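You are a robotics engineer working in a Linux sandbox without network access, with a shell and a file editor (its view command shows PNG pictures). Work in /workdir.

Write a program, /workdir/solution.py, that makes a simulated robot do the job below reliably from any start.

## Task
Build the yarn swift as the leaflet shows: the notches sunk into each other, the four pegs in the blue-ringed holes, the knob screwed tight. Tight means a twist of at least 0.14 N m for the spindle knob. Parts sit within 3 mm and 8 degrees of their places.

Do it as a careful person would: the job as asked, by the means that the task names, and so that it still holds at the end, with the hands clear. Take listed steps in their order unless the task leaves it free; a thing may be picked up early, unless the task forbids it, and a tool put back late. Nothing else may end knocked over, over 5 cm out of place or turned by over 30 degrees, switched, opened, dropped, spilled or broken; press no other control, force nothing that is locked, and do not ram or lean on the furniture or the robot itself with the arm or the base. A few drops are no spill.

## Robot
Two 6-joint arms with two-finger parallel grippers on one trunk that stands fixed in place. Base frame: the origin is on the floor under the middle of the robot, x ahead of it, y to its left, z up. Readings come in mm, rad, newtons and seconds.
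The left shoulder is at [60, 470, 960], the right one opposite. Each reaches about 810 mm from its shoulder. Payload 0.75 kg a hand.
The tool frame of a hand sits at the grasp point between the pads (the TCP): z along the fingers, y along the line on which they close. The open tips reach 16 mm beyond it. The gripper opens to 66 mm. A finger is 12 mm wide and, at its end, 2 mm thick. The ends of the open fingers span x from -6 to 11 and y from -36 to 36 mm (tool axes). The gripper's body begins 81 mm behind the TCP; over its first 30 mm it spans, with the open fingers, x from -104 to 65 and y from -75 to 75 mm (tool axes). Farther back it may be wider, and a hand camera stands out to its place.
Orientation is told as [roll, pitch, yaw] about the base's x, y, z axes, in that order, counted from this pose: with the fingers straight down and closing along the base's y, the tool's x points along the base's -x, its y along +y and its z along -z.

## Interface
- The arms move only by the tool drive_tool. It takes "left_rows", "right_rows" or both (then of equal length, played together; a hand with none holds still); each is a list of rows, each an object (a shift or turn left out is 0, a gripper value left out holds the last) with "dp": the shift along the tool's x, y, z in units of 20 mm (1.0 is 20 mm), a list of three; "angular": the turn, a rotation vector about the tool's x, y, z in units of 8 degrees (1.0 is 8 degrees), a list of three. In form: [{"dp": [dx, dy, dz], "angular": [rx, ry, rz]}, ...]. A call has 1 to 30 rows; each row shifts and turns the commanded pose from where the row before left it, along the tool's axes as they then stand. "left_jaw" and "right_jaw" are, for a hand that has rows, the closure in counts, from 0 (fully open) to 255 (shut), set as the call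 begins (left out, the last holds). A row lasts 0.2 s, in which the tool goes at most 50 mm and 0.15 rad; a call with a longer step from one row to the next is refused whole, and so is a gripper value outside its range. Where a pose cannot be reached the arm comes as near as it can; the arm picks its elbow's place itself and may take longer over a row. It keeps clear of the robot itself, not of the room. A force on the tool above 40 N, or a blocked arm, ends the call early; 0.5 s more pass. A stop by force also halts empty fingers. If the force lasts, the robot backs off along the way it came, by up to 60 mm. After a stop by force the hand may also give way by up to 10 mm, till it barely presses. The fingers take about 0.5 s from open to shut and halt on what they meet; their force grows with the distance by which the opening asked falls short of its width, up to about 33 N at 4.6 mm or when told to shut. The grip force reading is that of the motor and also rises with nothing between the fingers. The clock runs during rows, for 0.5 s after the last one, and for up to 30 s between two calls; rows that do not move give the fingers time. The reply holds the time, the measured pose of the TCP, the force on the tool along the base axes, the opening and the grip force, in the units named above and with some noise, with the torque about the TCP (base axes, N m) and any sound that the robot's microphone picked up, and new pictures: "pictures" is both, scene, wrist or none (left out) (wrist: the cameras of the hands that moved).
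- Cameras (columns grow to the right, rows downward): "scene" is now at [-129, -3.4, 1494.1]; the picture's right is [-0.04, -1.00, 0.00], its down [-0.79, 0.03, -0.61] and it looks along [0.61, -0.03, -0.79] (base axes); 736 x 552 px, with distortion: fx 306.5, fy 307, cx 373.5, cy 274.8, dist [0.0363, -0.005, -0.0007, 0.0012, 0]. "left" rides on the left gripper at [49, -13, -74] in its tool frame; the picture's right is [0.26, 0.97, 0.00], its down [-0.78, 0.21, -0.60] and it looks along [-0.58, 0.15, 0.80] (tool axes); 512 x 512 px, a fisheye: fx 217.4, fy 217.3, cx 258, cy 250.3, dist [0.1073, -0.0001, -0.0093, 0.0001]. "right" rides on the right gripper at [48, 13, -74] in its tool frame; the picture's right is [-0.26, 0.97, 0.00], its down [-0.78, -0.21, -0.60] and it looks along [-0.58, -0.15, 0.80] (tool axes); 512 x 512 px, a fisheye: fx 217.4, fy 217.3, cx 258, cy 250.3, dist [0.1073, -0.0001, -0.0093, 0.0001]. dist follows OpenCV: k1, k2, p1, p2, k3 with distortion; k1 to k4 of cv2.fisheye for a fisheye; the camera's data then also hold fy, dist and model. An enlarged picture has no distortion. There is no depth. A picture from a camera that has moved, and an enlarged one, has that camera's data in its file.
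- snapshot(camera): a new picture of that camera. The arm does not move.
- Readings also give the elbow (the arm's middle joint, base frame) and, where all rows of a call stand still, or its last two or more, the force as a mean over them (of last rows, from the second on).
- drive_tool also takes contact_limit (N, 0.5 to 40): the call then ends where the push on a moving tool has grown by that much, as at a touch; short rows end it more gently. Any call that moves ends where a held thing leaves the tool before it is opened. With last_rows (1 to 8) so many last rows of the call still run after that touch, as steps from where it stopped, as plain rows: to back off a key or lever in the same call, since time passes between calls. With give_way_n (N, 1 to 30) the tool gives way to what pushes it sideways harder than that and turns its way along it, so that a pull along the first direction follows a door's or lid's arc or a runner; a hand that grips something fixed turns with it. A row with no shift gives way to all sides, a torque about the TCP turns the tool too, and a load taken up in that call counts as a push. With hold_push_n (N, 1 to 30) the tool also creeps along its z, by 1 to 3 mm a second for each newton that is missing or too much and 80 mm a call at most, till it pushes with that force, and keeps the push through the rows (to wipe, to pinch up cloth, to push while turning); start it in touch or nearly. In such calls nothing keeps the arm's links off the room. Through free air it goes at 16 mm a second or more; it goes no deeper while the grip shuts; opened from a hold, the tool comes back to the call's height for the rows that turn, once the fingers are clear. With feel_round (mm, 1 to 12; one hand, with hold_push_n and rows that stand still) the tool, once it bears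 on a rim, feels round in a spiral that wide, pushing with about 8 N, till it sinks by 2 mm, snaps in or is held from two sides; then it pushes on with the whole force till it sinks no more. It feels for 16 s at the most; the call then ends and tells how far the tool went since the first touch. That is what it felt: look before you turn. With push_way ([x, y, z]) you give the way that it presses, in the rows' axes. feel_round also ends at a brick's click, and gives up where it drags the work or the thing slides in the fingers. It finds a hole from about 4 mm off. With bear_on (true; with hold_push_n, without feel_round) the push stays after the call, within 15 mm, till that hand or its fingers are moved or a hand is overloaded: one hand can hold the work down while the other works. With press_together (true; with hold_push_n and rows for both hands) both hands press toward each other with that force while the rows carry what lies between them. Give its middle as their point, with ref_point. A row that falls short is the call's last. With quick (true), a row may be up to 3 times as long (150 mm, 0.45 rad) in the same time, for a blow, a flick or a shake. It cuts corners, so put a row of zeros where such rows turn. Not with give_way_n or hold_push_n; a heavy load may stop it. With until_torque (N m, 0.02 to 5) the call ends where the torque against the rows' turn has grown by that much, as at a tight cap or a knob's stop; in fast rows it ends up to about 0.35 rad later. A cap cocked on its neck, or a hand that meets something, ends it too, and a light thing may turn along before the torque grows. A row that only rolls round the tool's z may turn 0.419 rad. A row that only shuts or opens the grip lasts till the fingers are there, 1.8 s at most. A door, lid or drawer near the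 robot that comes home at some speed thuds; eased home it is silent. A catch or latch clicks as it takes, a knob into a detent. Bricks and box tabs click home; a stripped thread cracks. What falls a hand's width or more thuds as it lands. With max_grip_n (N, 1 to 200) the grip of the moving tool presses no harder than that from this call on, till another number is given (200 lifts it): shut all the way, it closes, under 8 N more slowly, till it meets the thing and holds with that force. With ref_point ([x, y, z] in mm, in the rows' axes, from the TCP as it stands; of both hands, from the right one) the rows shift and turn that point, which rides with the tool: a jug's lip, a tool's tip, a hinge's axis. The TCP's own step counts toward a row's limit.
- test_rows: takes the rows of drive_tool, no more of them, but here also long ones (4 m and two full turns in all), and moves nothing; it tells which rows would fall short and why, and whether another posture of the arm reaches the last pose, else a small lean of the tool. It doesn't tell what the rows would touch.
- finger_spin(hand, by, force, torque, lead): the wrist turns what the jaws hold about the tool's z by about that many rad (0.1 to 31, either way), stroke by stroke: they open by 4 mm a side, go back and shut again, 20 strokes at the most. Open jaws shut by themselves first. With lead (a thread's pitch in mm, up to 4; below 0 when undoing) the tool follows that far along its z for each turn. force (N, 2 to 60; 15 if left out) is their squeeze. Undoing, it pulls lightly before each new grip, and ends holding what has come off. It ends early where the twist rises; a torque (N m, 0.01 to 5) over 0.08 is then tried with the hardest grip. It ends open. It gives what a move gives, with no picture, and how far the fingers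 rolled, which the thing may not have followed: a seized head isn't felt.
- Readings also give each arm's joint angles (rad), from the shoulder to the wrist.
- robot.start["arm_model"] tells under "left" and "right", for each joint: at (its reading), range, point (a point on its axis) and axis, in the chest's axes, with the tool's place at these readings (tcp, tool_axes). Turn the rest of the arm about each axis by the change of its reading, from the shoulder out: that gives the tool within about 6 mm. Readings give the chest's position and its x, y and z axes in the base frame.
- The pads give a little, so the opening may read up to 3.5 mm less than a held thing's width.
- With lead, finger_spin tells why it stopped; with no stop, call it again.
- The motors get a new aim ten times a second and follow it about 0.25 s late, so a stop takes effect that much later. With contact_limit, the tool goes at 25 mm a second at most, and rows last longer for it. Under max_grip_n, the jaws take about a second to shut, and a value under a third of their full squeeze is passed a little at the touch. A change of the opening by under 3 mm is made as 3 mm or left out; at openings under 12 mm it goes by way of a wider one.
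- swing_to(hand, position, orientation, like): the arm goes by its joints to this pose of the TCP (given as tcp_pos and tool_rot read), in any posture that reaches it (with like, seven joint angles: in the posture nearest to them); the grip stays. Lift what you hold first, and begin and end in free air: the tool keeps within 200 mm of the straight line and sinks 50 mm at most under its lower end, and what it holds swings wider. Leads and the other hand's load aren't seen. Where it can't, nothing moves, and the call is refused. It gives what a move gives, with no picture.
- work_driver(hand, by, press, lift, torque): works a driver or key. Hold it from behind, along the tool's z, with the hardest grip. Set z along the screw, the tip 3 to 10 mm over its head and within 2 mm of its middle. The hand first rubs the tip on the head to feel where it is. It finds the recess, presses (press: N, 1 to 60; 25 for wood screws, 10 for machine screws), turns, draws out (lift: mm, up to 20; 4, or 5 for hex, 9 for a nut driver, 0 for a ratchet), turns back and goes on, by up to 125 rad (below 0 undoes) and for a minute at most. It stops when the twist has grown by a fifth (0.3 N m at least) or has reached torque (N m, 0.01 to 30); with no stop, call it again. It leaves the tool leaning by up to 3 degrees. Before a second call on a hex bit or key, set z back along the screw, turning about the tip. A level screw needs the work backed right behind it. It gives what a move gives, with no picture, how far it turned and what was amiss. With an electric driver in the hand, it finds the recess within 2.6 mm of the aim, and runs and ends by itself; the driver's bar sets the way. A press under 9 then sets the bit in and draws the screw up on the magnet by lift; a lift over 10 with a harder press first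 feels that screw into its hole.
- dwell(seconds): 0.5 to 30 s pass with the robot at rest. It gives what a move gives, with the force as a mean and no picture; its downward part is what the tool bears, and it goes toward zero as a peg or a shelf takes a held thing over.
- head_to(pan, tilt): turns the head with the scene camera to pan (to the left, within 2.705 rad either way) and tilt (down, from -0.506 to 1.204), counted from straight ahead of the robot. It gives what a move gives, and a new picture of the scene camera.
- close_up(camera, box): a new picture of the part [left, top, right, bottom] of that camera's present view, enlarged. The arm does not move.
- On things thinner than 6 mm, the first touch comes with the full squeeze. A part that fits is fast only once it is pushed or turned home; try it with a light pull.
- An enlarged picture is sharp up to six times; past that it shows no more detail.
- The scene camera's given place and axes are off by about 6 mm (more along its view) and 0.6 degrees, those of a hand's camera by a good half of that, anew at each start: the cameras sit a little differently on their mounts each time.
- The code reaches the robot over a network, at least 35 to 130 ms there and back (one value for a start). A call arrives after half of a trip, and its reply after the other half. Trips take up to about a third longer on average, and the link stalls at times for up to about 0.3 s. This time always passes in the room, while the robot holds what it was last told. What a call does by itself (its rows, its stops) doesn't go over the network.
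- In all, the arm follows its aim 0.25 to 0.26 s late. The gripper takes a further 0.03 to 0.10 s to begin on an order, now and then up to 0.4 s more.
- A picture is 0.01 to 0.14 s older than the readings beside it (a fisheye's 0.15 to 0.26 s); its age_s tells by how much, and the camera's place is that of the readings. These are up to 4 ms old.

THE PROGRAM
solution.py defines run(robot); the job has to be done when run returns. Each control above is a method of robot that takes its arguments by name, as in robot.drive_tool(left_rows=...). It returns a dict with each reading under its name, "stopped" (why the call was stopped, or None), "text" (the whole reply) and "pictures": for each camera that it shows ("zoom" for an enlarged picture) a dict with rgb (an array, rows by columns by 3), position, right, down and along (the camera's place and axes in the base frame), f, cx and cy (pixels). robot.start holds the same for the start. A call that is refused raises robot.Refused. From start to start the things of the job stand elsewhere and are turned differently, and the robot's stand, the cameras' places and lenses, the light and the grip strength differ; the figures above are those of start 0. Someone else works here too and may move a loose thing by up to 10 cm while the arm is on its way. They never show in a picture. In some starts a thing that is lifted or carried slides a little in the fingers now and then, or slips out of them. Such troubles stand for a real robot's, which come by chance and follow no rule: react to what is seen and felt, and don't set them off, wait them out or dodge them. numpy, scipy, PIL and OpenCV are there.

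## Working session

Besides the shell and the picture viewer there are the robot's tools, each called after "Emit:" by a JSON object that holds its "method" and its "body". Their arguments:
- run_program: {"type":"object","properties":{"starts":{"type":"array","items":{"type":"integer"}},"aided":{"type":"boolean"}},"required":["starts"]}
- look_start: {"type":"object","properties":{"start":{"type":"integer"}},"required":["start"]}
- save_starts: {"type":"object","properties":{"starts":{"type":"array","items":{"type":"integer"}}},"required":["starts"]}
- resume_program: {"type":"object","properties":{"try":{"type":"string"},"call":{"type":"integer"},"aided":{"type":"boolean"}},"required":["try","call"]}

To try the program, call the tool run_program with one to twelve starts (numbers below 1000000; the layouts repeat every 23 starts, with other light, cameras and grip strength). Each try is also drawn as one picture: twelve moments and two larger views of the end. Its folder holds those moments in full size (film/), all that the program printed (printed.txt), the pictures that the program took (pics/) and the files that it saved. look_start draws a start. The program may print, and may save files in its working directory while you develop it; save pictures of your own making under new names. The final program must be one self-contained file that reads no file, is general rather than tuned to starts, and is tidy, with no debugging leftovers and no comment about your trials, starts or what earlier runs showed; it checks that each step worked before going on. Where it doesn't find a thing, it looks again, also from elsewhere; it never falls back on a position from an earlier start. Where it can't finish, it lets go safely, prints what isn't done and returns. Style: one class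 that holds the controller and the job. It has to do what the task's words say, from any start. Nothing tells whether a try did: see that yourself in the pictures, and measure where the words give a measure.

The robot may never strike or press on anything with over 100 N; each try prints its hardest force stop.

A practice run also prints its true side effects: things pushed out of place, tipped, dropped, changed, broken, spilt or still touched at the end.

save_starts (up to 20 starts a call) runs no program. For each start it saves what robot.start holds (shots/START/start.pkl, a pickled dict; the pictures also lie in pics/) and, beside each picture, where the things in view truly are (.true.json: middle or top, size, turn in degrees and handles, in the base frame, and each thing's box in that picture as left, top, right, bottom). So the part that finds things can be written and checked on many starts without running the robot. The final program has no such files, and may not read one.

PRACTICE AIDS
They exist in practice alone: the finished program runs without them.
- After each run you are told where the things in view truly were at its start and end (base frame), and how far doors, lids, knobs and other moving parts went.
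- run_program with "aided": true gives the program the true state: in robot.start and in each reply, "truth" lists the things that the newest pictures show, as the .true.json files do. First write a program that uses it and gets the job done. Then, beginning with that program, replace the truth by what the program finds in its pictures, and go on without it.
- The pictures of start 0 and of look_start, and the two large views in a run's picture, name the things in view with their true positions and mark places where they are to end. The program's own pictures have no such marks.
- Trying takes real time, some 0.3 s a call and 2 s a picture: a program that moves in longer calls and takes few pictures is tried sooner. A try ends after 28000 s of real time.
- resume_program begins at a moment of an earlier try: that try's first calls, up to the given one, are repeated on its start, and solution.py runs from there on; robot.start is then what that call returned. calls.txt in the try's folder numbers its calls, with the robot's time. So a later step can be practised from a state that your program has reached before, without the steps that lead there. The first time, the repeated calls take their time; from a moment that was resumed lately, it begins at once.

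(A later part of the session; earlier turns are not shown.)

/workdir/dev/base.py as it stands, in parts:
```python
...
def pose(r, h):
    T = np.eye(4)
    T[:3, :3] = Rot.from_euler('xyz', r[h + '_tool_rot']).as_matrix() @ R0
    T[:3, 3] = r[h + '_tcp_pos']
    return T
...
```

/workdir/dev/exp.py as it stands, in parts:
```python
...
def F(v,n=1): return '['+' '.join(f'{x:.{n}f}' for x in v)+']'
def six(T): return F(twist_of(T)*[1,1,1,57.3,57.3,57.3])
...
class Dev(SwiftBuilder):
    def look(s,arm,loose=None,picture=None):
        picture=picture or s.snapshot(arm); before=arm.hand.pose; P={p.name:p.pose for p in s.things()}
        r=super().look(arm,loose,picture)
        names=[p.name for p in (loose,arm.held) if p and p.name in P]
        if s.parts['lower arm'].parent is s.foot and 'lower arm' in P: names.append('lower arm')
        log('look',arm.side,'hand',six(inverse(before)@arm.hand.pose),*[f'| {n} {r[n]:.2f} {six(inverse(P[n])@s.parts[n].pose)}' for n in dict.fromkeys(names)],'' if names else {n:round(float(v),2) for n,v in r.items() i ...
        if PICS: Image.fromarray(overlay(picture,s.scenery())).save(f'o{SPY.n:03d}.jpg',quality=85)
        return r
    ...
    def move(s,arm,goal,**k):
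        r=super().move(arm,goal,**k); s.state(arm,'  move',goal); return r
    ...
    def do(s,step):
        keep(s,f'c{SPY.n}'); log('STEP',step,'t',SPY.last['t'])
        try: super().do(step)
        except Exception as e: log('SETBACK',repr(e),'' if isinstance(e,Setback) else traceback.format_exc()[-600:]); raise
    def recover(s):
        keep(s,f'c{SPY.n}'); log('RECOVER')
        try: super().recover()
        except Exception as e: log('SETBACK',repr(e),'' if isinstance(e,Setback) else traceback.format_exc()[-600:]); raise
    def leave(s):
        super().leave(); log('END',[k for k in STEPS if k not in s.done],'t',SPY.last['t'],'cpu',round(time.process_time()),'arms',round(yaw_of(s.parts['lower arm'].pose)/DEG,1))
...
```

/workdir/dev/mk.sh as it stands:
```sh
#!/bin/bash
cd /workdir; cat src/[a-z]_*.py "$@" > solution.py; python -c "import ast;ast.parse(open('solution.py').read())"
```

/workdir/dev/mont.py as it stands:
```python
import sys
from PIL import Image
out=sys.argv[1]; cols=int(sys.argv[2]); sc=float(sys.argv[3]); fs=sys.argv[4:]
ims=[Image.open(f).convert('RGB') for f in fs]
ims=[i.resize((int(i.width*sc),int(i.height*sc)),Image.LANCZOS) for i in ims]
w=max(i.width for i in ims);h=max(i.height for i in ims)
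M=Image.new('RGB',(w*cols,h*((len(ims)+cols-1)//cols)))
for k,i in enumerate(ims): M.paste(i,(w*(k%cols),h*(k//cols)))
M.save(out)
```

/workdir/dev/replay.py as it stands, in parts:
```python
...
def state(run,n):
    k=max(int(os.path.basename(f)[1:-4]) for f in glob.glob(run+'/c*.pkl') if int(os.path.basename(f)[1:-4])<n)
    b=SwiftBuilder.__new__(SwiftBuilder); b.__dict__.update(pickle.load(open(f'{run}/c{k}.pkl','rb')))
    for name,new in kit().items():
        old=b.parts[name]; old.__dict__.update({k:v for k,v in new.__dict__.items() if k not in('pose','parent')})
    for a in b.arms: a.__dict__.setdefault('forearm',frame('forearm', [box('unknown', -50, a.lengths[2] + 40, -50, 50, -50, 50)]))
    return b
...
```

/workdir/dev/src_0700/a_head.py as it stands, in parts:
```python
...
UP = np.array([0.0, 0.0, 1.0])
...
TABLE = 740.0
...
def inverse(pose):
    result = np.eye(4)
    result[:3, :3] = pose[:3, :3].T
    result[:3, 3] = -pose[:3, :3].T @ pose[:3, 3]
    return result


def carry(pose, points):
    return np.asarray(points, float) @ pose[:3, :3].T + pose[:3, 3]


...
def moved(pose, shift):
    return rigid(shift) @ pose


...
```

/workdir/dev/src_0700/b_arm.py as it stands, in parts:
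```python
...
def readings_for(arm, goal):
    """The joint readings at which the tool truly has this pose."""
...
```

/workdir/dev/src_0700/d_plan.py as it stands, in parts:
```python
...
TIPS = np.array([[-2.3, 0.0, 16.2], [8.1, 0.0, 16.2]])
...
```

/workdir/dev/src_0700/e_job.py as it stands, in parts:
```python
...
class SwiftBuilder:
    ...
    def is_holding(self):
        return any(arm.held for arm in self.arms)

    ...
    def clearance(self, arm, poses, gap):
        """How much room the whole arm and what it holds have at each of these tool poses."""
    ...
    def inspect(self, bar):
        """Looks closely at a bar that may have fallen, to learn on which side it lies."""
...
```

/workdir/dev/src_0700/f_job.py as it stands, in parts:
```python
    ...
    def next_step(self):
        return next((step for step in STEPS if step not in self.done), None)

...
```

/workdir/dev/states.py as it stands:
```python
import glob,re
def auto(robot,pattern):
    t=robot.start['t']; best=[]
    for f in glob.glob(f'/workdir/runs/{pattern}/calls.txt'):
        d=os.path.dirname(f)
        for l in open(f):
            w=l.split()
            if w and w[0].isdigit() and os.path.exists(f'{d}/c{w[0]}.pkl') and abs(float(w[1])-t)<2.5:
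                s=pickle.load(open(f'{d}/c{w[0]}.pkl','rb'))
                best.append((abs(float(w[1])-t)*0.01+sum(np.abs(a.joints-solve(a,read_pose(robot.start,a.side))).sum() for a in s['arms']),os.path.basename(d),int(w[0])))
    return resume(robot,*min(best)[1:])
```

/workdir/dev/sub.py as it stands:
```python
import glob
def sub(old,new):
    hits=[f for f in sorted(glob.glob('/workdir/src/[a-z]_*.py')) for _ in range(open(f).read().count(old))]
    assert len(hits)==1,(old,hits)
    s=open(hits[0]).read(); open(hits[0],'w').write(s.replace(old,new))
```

```bash
cd /workdir && sed -n '/STEP short foot/,$p' runs/088_start1007/out.txt | grep -vE "locate|  move .* gap [3-6][0-9]\.[0-9]$" | cut -c1-165 | grep -B5 -A1 -E "SETBACK" | head -60
```

```text
[91] look right hand [0.1 0.1 -0.3 0.2 0.1 0.0] | short foot 1.00 [-0.2 0.2 -0.0 -0.0 0.0 0.1] 
[94] look right hand [-0.0 -0.0 0.0 0.1 0.0 0.0] | short foot 1.00 [-0.1 -0.1 -0.0 0.0 0.0 0.1] 
[98] look right hand [-0.0 -0.0 0.0 0.0 0.0 -0.0] | short foot 0.98 [0.0 -0.0 0.3 0.1 -0.1 0.0] 
[99]   ! drive_tool ['stopped in row 4 (right hand): the held thing left the tool; the commanded pose is now the measured one']
[100] LOWERED 2 calls
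[100] SETBACK Setback('the short foot has slipped out of the fingers') 
[100] RECOVER
--
[114] look right hand [-0.1 0.0 -0.2 0.1 0.1 0.0] | short foot 1.00 [0.1 0.4 -0.0 -0.0 0.0 0.0] 
[117] look right hand [-0.1 -0.1 0.1 0.0 0.0 0.0] | short foot 1.00 [0.2 -0.2 0.0 0.0 0.0 0.1] 
[121] look right hand [-0.0 0.0 -0.0 -0.0 -0.0 -0.0] | short foot 0.97 [-0.3 0.0 -0.0 0.3 -0.2 0.0] 
[122]   ! drive_tool ['heard: thud', 'stopped in row 10 (right hand): the held thing left the tool; the commanded pose is now the measured one']
[123] LOWERED 2 calls
[123] SETBACK Setback('the short foot has slipped out of the fingers') 
[123] RECOVER
--
[155] travel [0.4 -0.4 -1.2 -0.1 0.4 0.3] F [1 -0 0] gap 32.2
[156]   ENDS short foot 0.27 
[156] SLIDE short foot [-2.7 0.5 -9.7 -0.1 -4.0 0.2]
[156] look left hand [0.3 -0.1 0.1 0.0 0.0 0.0] | short foot 0.46 [3.5 0.5 9.7 0.1 -4.0 -0.2] 
[158]   ! drive_tool ['stopped in row 5 (left hand): the force on the tool passed its limit at 41 N (the readings are from after the stop); the commanded pose is now
[159] SETBACK Setback('the left hand was stopped on its way') 
[159] RECOVER
--
[238] travel [2.5 0.1 0.5 -0.0 0.1 -0.0] F [2 -1 -0] gap 45.3
[239] travel [-1.6 -0.8 -0.8 0.1 0.3 0.1] F [-6 0 2] gap 53.5
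[240] look left hand [-0.0 -0.4 -0.0 0.0 0.0 -0.0] | lower arm 0.97 [0.5 1.5 -0.0 -0.0 -0.0 -0.2] 
[243] look left hand [0.1 -0.1 0.4 0.1 -0.1 -0.0] | lower arm 0.97 [0.0 -0.4 0.0 0.0 0.0 -0.0] 
[246]   ! drive_tool ['stopped in row 5 (left hand): the held thing left the tool; the commanded pose is now the measured one']
[247] SETBACK Setback('the lower arm has slipped out of the fingers') 
[247] RECOVER
[248]   gap  F [3 -0 -1] gap 12.0
[249]   move [0.3 -0.7 1.3 -0.3 -0.4 0.1] F [2 1 -2] gap 12.0
[250]   move [-0.6 -0.2 0.1 -0.1 -0.1 0.3] F [-0 0 -2] gap 12.0
[253] travel [0.0 -0.1 -0.2 -0.1 -0.4 -0.2] F [3 2 0] gap 12.0
[257] SURVEY missing set() cpu 57
[257] SETBACK Setback('there is no free way for the left hand') 
[257] RECOVER
[263] SURVEY missing set() cpu 58
[263] SETBACK Setback('there is no free way for the left hand') 
[263] RECOVER
[269] SURVEY missing set() cpu 59
[269] SETBACK Setback('there is no free way for the left hand') 
[269] RECOVER
[275] SURVEY missing set() cpu 60
[275] SETBACK Setback('there is no free way for the left hand') 
[275] RECOVER
[281] SURVEY missing set() cpu 61
[281] SETBACK Setback('there is no free way for the left hand') 
[281] RECOVER
[287] SURVEY missing set() cpu 62
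[287] SETBACK Setback('there is no free way for the left hand') 
[287] RECOVER
[293] SURVEY missing set() cpu 64
[293] SETBACK Setback('there is no free way for the left hand') 
[293] END ['lower arm', 'upper arm', 'washer', 'knob', 'peg 1', 'peg 2', 'peg 3', 'peg 4', 'post', 'final check'] t 535.1 cpu 64 arms 12.6
```

```bash
cd /workdir && sed -n '/^\[123\] RECOVER/,/^\[180\]/p' runs/088_start1007/out.txt | grep -vE "locate" | cut -c1-165; python dev/mont.py /tmp/m.png 2 0.9 $(ls runs/088_start1007/o1[45]*.jpg | tail -2); cd dev; cat > t40.py <<'EOF'
from replay import *
b=state('../runs/088_start1007',258)
print(b.unsure,six(b.leaflet.pose)); bar=b.parts['lower arm']; print(six(bar.pose))
def vf(arm,pose):
    print(arm.side,F(pose[:3,3]),F(pose[:3,2],2),readings_for(arm,pose),arm.joints,b.clearance(arm,pose[None],66)); raise SystemExit
b.view_from=vf
b.inspect(bar)
EOF
python t40.py
```

```text
[123] RECOVER
[125]   gap  F [1 1 -0] gap 12.0
[127] travel [0.4 -0.2 -0.3 -0.2 -0.0 -0.3] F [2 -3 0] gap 12.0
[131] SURVEY missing set() cpu 34
[132] travel [0.9 1.3 -0.7 -0.0 -0.1 0.0] F [0 0 1] gap 66.0
[133] look right hand [-0.4 -0.5 -0.1 0.1 -0.1 -0.1] {'long foot': 0.88, 'spacer': 0.7, 'washer': 0.85, 'knob': 0.3, 'block': 1.0, 'post': 1.0, 'peg 1': 0.97, 'peg 2
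[133] INSPECT short foot [0.0 -0.0 1.0] -> [0.0 -0.0 -1.0]
[133] TAKE short foot right cost 0.7 at [-50 -0 9] z [0.00 0.00 1.00] cpu 36
[134] travel [-2.1 -2.7 1.7 -0.1 0.1 -0.2] F [-3 0 1] gap 60.0
[135] look right hand [0.6 0.2 -0.1 0.1 -0.0 -0.1] | short foot 0.98 [-0.0 -0.5 0.0 -0.0 -0.0 -0.0] 
[136]   move [-0.3 -0.7 1.4 -0.1 0.0 -0.1] F [-1 -0 1] gap 60.0
[137] look right hand [0.2 -0.0 0.3 0.0 -0.0 -0.0] | short foot 0.99 [-0.4 -0.3 -0.0 -0.0 0.0 -0.1] 
[138]   move [-2.0 -0.4 -2.2 -0.0 0.6 0.1] F [-2 -0 1] gap 60.0
[139]   move [0.9 -0.3 -0.6 -0.0 -0.2 0.2] F [1 0 -2] gap 60.0
[141]   move [-0.2 -1.1 -1.6 -0.4 0.2 -0.1] F [-0 -1 -3] gap 35.2
[142] look right hand [0.0 -0.0 -0.0 0.0 -0.0 0.0] | short foot 0.99 [-0.4 -0.1 1.0 -0.2 0.4 -0.4] 
[143] travel [0.8 0.1 -1.6 -0.4 0.3 0.2] F [3 4 -3] gap 35.2
[145] travel [-0.4 -0.7 -1.1 0.5 -0.3 0.0] F [-3 2 0] gap 60.0
[146]   move [-1.4 1.9 -0.3 -0.0 -0.1 -0.1] F [-4 2 1] gap 60.0
[147]   move [1.3 0.4 -0.2 -0.2 0.0 -0.0] F [-4 2 -0] gap 60.0
[148]   move [0.7 -0.0 0.8 0.1 -0.2 0.1] F [4 -2 -2] gap 60.0
[150]   gap  F [2 2 -2] gap 59.2
[151]   move [-0.1 0.8 -0.7 -0.2 -0.1 0.1] F [3 2 -2] gap 59.2
[153] travel [-0.4 1.9 -0.4 -0.1 -0.3 0.2] F [2 -2 0] gap 59.2
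[153] SPOT short foot 3.5 [336.0 396.0 740.0 0.0 0.0 90.0] 1.3
[155] travel [0.4 -0.4 -1.2 -0.1 0.4 0.3] F [1 -0 0] gap 32.2
[156]   ENDS short foot 0.27 
[156] SLIDE short foot [-2.7 0.5 -9.7 -0.1 -4.0 0.2]
[156] look left hand [0.3 -0.1 0.1 0.0 0.0 0.0] | short foot 0.46 [3.5 0.5 9.7 0.1 -4.0 -0.2] 
[157]   move [0.6 -0.2 0.5 0.2 -0.3 -0.2] F [-2 0 12] gap 32.2
[158]   ! drive_tool ['stopped in row 5 (left hand): the force on the tool passed its limit at 41 N (the readings are from after the stop); the commanded pose is now
[159] SETBACK Setback('the left hand was stopped on its way') 
[159] RECOVER
[160]   move [0.2 -0.0 -1.5 0.0 0.4 -0.1] F [0 -1 -0] gap 32.2
[161]   move [0.9 -0.0 -1.1 0.2 0.2 0.1] F [-1 -1 0] gap 32.2
[167]   ENDS long foot 0.17 
[167] SURVEY missing set() cpu 43
[167] STEP short foot t 345.1
[167] SPOT short foot 2.0 [424.0 506.0 740.0 0.0 0.0 30.0] 1.3
[168] travel [1.2 -0.2 0.2 -0.2 -0.2 -0.4] F [-2 -0 0] gap 31.9
[169] SLIDE short foot [-1.2 -0.6 -1.9 1.9 1.9 0.3]
[169] look left hand [-0.3 0.4 0.1 -0.0 0.0 -0.0] | short foot 0.96 [1.9 1.2 1.0 -0.8 2.3 -0.8] 
[170]   move [0.3 1.3 2.6 -0.1 0.0 0.3] F [-2 2 16] gap 31.9
[171]   move [2.6 1.5 9.8 0.2 -0.6 -0.4] F [-12 1 29] gap 31.9
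[173]   gap  F [-1 1 6] gap 44.5
[174]   move [0.1 -0.3 -2.3 0.0 0.2 0.1] F [-0 -0 -3] gap 45.0
[175] look left hand [-0.1 0.2 -0.5 -0.2 -0.0 -0.0] | short foot 1.00 [-1.5 -2.9 -0.0 -0.0 -0.0 -0.2] 
[175] TAKE short foot left cost 1.6 at [0 -0 15] z [-0.21 0.00 -0.98] cpu 45
[176] travel [-0.4 -1.7 -1.4 -0.1 -0.1 0.1] F [-3 -0 1] gap 60.0
[177] look left hand [0.1 -0.0 -0.2 -0.0 0.0 -0.0] | short foot 1.00 [-0.2 -0.2 -0.0 -0.0 0.0 0.1] 
[178]   move [-1.0 0.3 -0.9 0.0 -0.2 -0.2] F [0 1 1] gap 60.0
[179] look left hand [-0.1 -0.2 -0.1 -0.0 0.0 -0.0] | short foot 1.00 [0.0 0.2 -0.0 -0.0 -0.0 -0.1] 
[180]   move [0.2 -0.1 -0.4 -0.1 0.3 0.1] F [-3 -0 1] gap 60.0
{'lower arm', 'short foot'} [736.0 -15.0 740.0 0.0 0.0 -6.8]
[596.5 464.3 740.0 0.0 0.0 12.6]
left [585.3 527.6 825.6] [0.11 -0.63 -0.77] [ 0.33 -0.52  0.97 -0.74  1.33  1.98] [ 0.81 -1.72  1.93 -0.03  1.36  0.01] [30.]
```

View /tmp/m.png

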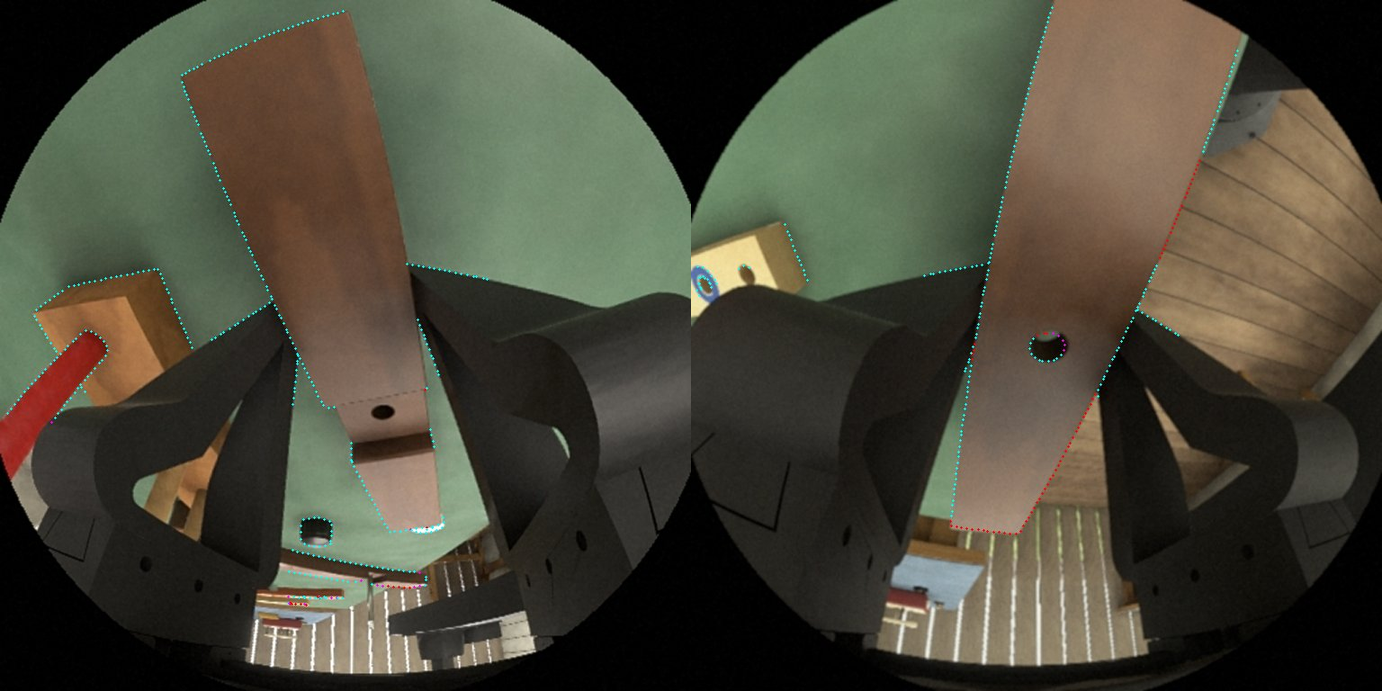

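```bash
cd /workdir/dev && cat > /tmp/e1.py <<'EOF'
from sub import sub
sub("""        bar.pose = pose if evidence > 0 else place
        self.unsure.discard(bar.name)
""","""        bar.pose = pose if evidence > 0 else place
""")
sub("""        place, options = bar.pose, []
""","""        self.unsure.discard(bar.name)
        place, options = bar.pose, []
""")
sub("if bar.name in self.unsure and not self.is_holding():","if bar.name in self.unsure and bar.parent is None and not self.is_holding():")
sub("""        self.look(arm)
        self.move(arm, moved(spot, 6 * UP) @ inverse(part.pose), step=8)
        self.move(arm, moved(spot, -1.5 * UP) @ inverse(part.pose), step=4, free=False)
""","""        self.look(arm)
        goal = spot @ inverse(part.pose)
        goal = moved(goal, max(TABLE - carry(goal, TIPS)[:, 2].min(), 0) * UP)
        self.move(arm, moved(goal, 6 * UP), step=8)
        self.move(arm, moved(goal, -1.5 * UP), step=4, free=False)
""")
EOF
PYTHONPATH=$PYTHONPATH:. python /tmp/e1.py; cd ..; cat > dev/x13.py <<'EOF'
def run(robot):
    b=auto(robot,'088*')
    b.recover(); b.do(b.next_step())
    b.leave()
EOF
dev/mk.sh dev/exp.py dev/states.py dev/x13.py
```

```text
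(no output)
```

Emit:
{"method": "resume_program", "body": {"try": "088_start1007", "call": 123}}

```text
start 1007: the program ran to its end; ended at 417 s after 78 calls; force stops 0; side effects: none; picture: runs/089_start1007/film.png
truly, at the start (base frame, mm): long swift foot middle [532.0, -5.0, 785.0], turned 95.0 degrees; short swift foot middle [630.0, 17.0, 750.0], turned -106.0 degrees; tall spacer middle [614.0, -215.0, 755.0], turned 17.0 degrees; lower swift arm middle [599.0, 450.0, 749.0], turned 18.0 degrees; upper swift arm middle [538.0, 264.0, 749.0], turned 20.0 degrees; nylon washer middle [375.0, -158.0, 745.0], turned 136.0 degrees; skein peg middle [560.0, -279.0, 802.0], turned -75.0 degrees; skein peg middle [571.0, -321.0, 802.0], turned -75.0 degrees; skein peg middle [582.0, -362.0, 802.0], turned -75.0 degrees; skein peg middle [593.0, -404.0, 802.0], turned -75.0 degrees; yarn guide post middle [604.0, -446.0, 810.0], turned -75.0 degrees; spindle knob middle [486.0, -224.0, 751.0], turned 23.0 degrees
truly, at the end (base frame, mm): long swift foot middle [421.0, -38.0, 785.0], turned -30.0 degrees; short swift foot middle [386.0, -19.0, 750.0], turned -120.0 degrees; tall spacer middle [614.0, -215.0, 755.0], turned 17.0 degrees; lower swift arm middle [599.0, 450.0, 749.0], turned 18.0 degrees; upper swift arm middle [538.0, 264.0, 749.0], turned 20.0 degrees; nylon washer middle [383.0, -252.0, 745.0], turned 136.0 degrees; skein peg middle [560.0, -279.0, 802.0], turned -75.0 degrees; skein peg middle [571.0, -321.0, 802.0], turned -75.0 degrees; skein peg middle [582.0, -362.0, 802.0], turned -75.0 degrees; skein peg middle [593.0, -404.0, 802.0], turned -75.0 degrees; yarn guide post middle [604.0, -446.0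, 810.0], turned -75.0 degrees; spindle knob middle [486.0, -224.0, 751.0], turned 23.0 degrees
Not done: short foot, spacer, lower arm, upper arm, washer, knob, peg 1, peg 2, peg 3, peg 4, post, final check
```

```bash
cd /workdir && grep -A7 SPOT runs/089_start1007/out.txt | cut -c1-150 | head -12; sed -n 1,250p src/a_head.py
```

```text
[152] SPOT short foot 3.5 [336.0 396.0 740.0 -0.0 -0.0 -90.0] 1.3
[153] travel [-0.7 -1.0 -1.5 -0.2 0.4 0.1] F [1 -1 1] gap 32.2
[154]   locate short foot left [0.86 170.00] [2.3 -0.0 -0.4 -0.1 -0.4 -0.0] at [335 492 763]
[154]   locate short foot left [0.81 204.00] [4.0 0.0 -0.2 -0.0 -0.4 -0.0] at [336 465 764]
[154]   locate short foot left [0.80 222.00] [2.0 0.0 -0.0 0.0 -0.4 0.0] at [336 442 766]
[154]   locate short foot left [0.82 226.00] [2.0 0.0 0.2 0.0 -0.4 0.0] at [336 417 768]
[154]   locate short foot left [0.94 228.00] [0.4 -0.4 0.6 -1.2 -0.4 0.0] at [336 394 769]
[154]   locate short foot left [0.87 223.00] [0.0 0.1 0.4 0.1 -0.4 0.0] at [336 370 771]
"""Builds the yarn swift of the leaflet with two soft arms and three cameras.

Lengths are in mm, angles in rad, poses are 4 x 4 matrices.
"""
import itertools
from types import SimpleNamespace

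import cv2
import numpy as np
from scipy.linalg import block_diag
from scipy.spatial.transform import Rotation

DEG = np.pi / 180
UP = np.array([0.0, 0.0, 1.0])
TOOL_DOWN = np.diag([-1.0, 1.0, -1.0])
JOINTS = [0, 1, 3, 4, 5, 6]
SIDES = {'left': 1, 'right': -1}
TABLE = 740.0

# Look of each material against the table: log red/green, log blue/green, log green.
LOOKS = {
    'table': (0.0, 0.0, 0.0), 'walnut': (0.54, -0.07, -0.35), 'beech': (0.35, -0.12, 0.48),
    'cherry': (0.77, -0.24, -0.05), 'blue': (0.1, 0.55, -0.1), 'nylon': (0.24, 0.16, 0.65),
    'black': (0.24, 0.12, -0.88), 'red': (1.52, -0.03, -1.03), 'peg': (0.42, -0.25, 0.13),
    'block': (0.59, -0.31, -0.14), 'hole': (0.55, -0.2, -1.25), 'head': (0.0, 0.0, 0.0),
    'finger': (0.26, 0.16, -1.1), 'unknown': (0.0, 0.0, 0.0),
}
MATERIAL = {name: number for number, name in enumerate(LOOKS)}
LOOK = np.array(list(LOOKS.values()))


# ---------------------------------------------------------------- rigid motions

def rigid(shift=(0, 0, 0), turn=(0, 0, 0)):
    pose = np.eye(4)
    pose[:3, :3] = cv2.Rodrigues(np.array(turn, float))[0]
    pose[:3, 3] = shift
    return pose


def flat(x, y, z, yaw=0.0):
    return rigid((x, y, z), (0, 0, yaw))


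def inverse(pose):
    result = np.eye(4)
    result[:3, :3] = pose[:3, :3].T
    result[:3, 3] = -pose[:3, :3].T @ pose[:3, 3]
    return result


def carry(pose, points):
    return np.asarray(points, float) @ pose[:3, :3].T + pose[:3, 3]


def turn_of(matrix):
    return Rotation.from_matrix(matrix[:3, :3]).as_rotvec()


def twist_of(pose):
    return np.r_[pose[:3, 3], turn_of(pose)]


def yaw_of(pose):
    return np.arctan2(pose[1, 0], pose[0, 0])


def tilt_of(pose):
    return np.arccos(np.clip(pose[2, 2], -1, 1))


def wrap(angle, period=2 * np.pi):
    return (angle + period / 2) % period - period / 2


def unit(vectors):
    return vectors / (np.linalg.norm(vectors, axis=-1, keepdims=True) + 1e-12)


def moved(pose, shift):
    return rigid(shift) @ pose


def tool_pose(position, heading, lean=0.0):
    """A tool whose camera is on the side opposite to heading; its fingers lean toward heading."""
    pose = flat(*position, heading) @ rigid(turn=(0, -lean, 0))
    pose[:3, :3] = pose[:3, :3] @ TOOL_DOWN
    return pose


# ---------------------------------------------------------------- shapes

def line_samples(start, end, spacing=1.0):
    count = max(1, int(np.linalg.norm(end - start) / spacing))
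    points = start + np.outer((np.arange(count) + 0.5) / count, end - start)
    return np.hstack([points, np.tile((end - start) / count, (count, 1))])


def circle_samples(centre, radius, first=(1, 0, 0), second=(0, 1, 0)):
    count = max(24, int(8 * radius))
    angles = np.arange(count)[:, None] * 2 * np.pi / count
    out = np.cos(angles) * first + np.sin(angles) * second
    along = np.cos(angles) * second - np.sin(angles) * first
    return np.hstack([centre + radius * out, along * radius * 2 * np.pi / count])


def wedge(material, low, high):
    """A convex solid between two level rectangles, each (x0, x1, y0, y1, z)."""
    rings = [np.array([[x0, y0, z], [x1, y0, z], [x1, y1, z], [x0, y1, z]], float)
             for x0, x1, y0, y1, z in (low, high)]
    planes = [[0, 0, -1, -low[4]], [0, 0, 1, high[4]]]
    edges = []
    for k in range(4):
        a, b, c, d = rings[0][k], rings[0][(k + 1) % 4], rings[1][k], rings[1][(k + 1) % 4]
        normal = unit(np.cross(b - a, c - a))
        planes.append([*normal, normal @ a])
        edges += [line_samples(a, b), line_samples(c, d), line_samples(a, c)]
    return SimpleNamespace(kind='wedge', material=MATERIAL[material], planes=np.array(planes, float),
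                           edges=np.vstack(edges), corners=np.vstack(rings))


def box(material, x0, x1, y0, y1, z0, z1):
    return wedge(material, (x0, x1, y0, y1, z0), (x0, x1, y0, y1, z1))


def rod(material, radius, z0, z1, top_radius=None):
    """An upright cylinder, or a cone if its top has another radius."""
    radii = (radius, top_radius or radius)
    slope, widest = (radii[1] - radius) / (z1 - z0), max(radii)
    return SimpleNamespace(kind='rod', material=MATERIAL[material], slope=slope, radius=radius - slope * z0,
                           planes=np.array([[0, 0, -1, -z0], [0, 0, 1, z1]], float),
                           edges=np.vstack([circle_samples((0, 0, z), r) for z, r in zip((z0, z1), radii)]),
                           corners=np.array([[-widest, -widest, z0], [widest, widest, z1]]))


def notched_bar(material, x0, x1, width, height, notch_up):
    half, gap = width / 2, width / 2 + 0.5
    whole, cut = ((0, height / 2), (height / 2, height))[::1 if notch_up else -1]
    return [box(material, x0, x1, -half, half, *whole), box(material, x0, -gap, -half, half, *cut),
            box(material, gap, x1, -half, half, *cut)]


def frame(name, solids=(), discs=(), top=-np.inf, parent=None):
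    """A node of the world model. A disc is (material, x, z, radius), painted on a top face."""
    edges = [solid.edges for solid in solids if solid.material != MATERIAL['unknown']]
    edges += [circle_samples((x, 0, z), radius) for _, x, z, radius in discs]
    corners = np.vstack([solid.corners for solid in solids] or [np.zeros((1, 3))])
    return SimpleNamespace(name=name, solids=solids, discs=discs, top=top, parent=parent, pose=np.eye(4),
                           edges=np.vstack(edges or [np.zeros((0, 6))]),
                           low=corners.min(0), high=corners.max(0))


def lineage(node):
    return [] if node is None else [node] + lineage(node.parent)


def carries(node, other):
    """Whether the other node is this one or moves with it."""
    return any(node is above for above in lineage(other))


def world(node):
    return np.eye(4) if node is None else world(node.parent) @ node.pose


def attach(node, parent):
    node.pose, node.parent = inverse(world(parent)) @ world(node), parent


RING_RADIUS = 110.0
POST_RADIUS = 182.0
SPINDLE_TOP = 90.0
BLOCK_PITCH = 43.0


def kit():
    """The parts, each with its origin in the middle of its underside, on its own axis."""
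    def arm_discs(material, middle):
        discs = [('hole', 0, middle, 4.4)]
        for side in (1, -1):
            discs += [('blue', side * RING_RADIUS, 18, 10.4), (material, side * RING_RADIUS, 18, 5.6)]
            discs += [('hole', side * x, 18, 4.9) for x in (75, RING_RADIUS, 145)]
        return discs

    def stick(material, length):
        return [rod(material, 2.9, 0, 2.5, 4.6), rod(material, 4.6, 2.5, 16), rod(material, 7, 16, length)]

    spindle = [rod('unknown', 4, 10, 78), rod('unknown', 3.2, 78, SPINDLE_TOP)]
    parts = [
        frame('long foot', notched_bar('walnut', -120, 200, 36, 20, True) + spindle,
              [('hole', POST_RADIUS, 20, 4.9)], 20),
        frame('short foot', notched_bar('walnut', -120, 120, 36, 20, False), [('hole', 0, 20, 4.4)], 20),
        frame('spacer', [rod('walnut', 17, 1, 29), rod('walnut', 16, 0, 30)], [('hole', 0, 30, 5.3)], 29),
        frame('lower arm', notched_bar('beech', -160, 160, 30, 18, True), arm_discs('beech', 9), 18),
        frame('upper arm', notched_bar('cherry', -160, 160, 30, 18, False), arm_discs('cherry', 18), 18),
        frame('washer', [rod('nylon', 16, 0, 10)], [('hole', 0, 10, 4.4)]),
        frame('knob', [rod('black', 15, 0, 14), rod('black', 14.3, 14, 19.5)]),
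        frame('block', [box('block', -105, 105, -30, 30, 0, 24)], top=24),
        frame('post', stick('red', 101) + [rod('head', 7, 101, 106, 5), box('unknown', -9.5, 9.5, -1.5, 1.5, 106, 125)]),
    ]
    head = [rod('head', 6.3, 94, 98.8, 8.5), rod('head', 8.5, 98.8, 104), rod('head', 8.5, 104, 109, 5)]
    parts += [frame(f'peg {k}', stick('peg', 94) + head) for k in range(1, 5)]
    return {part.name: part for part in parts}


def finger(side, hand):
    """One finger in tool axes, with its inner face at y = 0."""
    def level(x0, x1, inner, outer, z):
        return (x0, x1, *sorted((side * inner, side * outer)), z)

    middle = level(-12.7, 13.6, 2.9, 15.3, -14)
    return frame('finger', [wedge('finger', middle, level(-2.3, 8.1, 0.1, 0.4, 16.2)),
                            wedge('unknown', level(-36, 26, 6, 42, -81), middle),
                            wedge('unknown', level(5, 24, 10, 36, -81), level(5, 23, 10, 35, -38))], parent=hand)


# ---------------------------------------------------------------- rays and pictures

def enter_solid(solid, origin, rays):
    """How far along each ray the solid begins (inf on a miss)."""
    slope = rays @ solid.planes[:, :3].T
    slope[np.abs(slope) < 1e-9] = 1e-9
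    cut = (solid.planes[:, 3] - solid.planes[:, :3] @ origin) / slope
    near, far = np.where(slope < 0, cut, 0).max(1), np.where(slope > 0, cut, np.inf).min(1)
    if solid.kind == 'rod':
        radius, widening = solid.radius + solid.slope * origin[2], solid.slope * rays[:, 2]
        a, b = (rays[:, :2] ** 2).sum(1) - widening ** 2 + 1e-12, rays[:, :2] @ origin[:2] - radius * widening
        square = b * b - a * (origin[:2] @ origin[:2] - radius ** 2)
        first, last = ((sign * np.sqrt(np.maximum(square, 0)) - b) / a for sign in (-1, 1))
        near = np.where(square > 0, np.where((a > 0) | (widening > 0), np.maximum(near, first), near), np.inf)
        far = np.where((a > 0) | (widening < 0), np.minimum(far, last), far)
    return np.where((near < far) & (near > 0), near, np.inf)


def trace(bodies, origin, rays):
    """Distance, material and body number of the first thing on each ray; -1 is the table."""
    depth = np.where(rays[:, 2] < -0.05, (TABLE - 0.5 - origin[2]) / np.minimum(rays[:, 2], -0.05), 1e5)
    material = np.where(depth < 1e5, MATERIAL['table'], MATERIAL['unknown'])
    owner = np.full(len(rays), -1)
    depth = depth + 1e5
    for number, body in enumerate(bodies):
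        back = inverse(world(body))
        start, ways = carry(back, origin), rays @ back[:3, :3].T + 1e-12
        a, b = (body.low - start) / ways, (body.high - start) / ways
        rows = np.flatnonzero(np.minimum(a, b).max(1) <= np.maximum(a, b).min(1))
        if not len(rows):
            continue
        for solid in body.solids:
            near = enter_solid(solid, start, ways[rows])
            first = near < depth[rows]
```

```bash
cd /workdir; dev/mk.sh dev/exp.py
```

```text
(no output)
```

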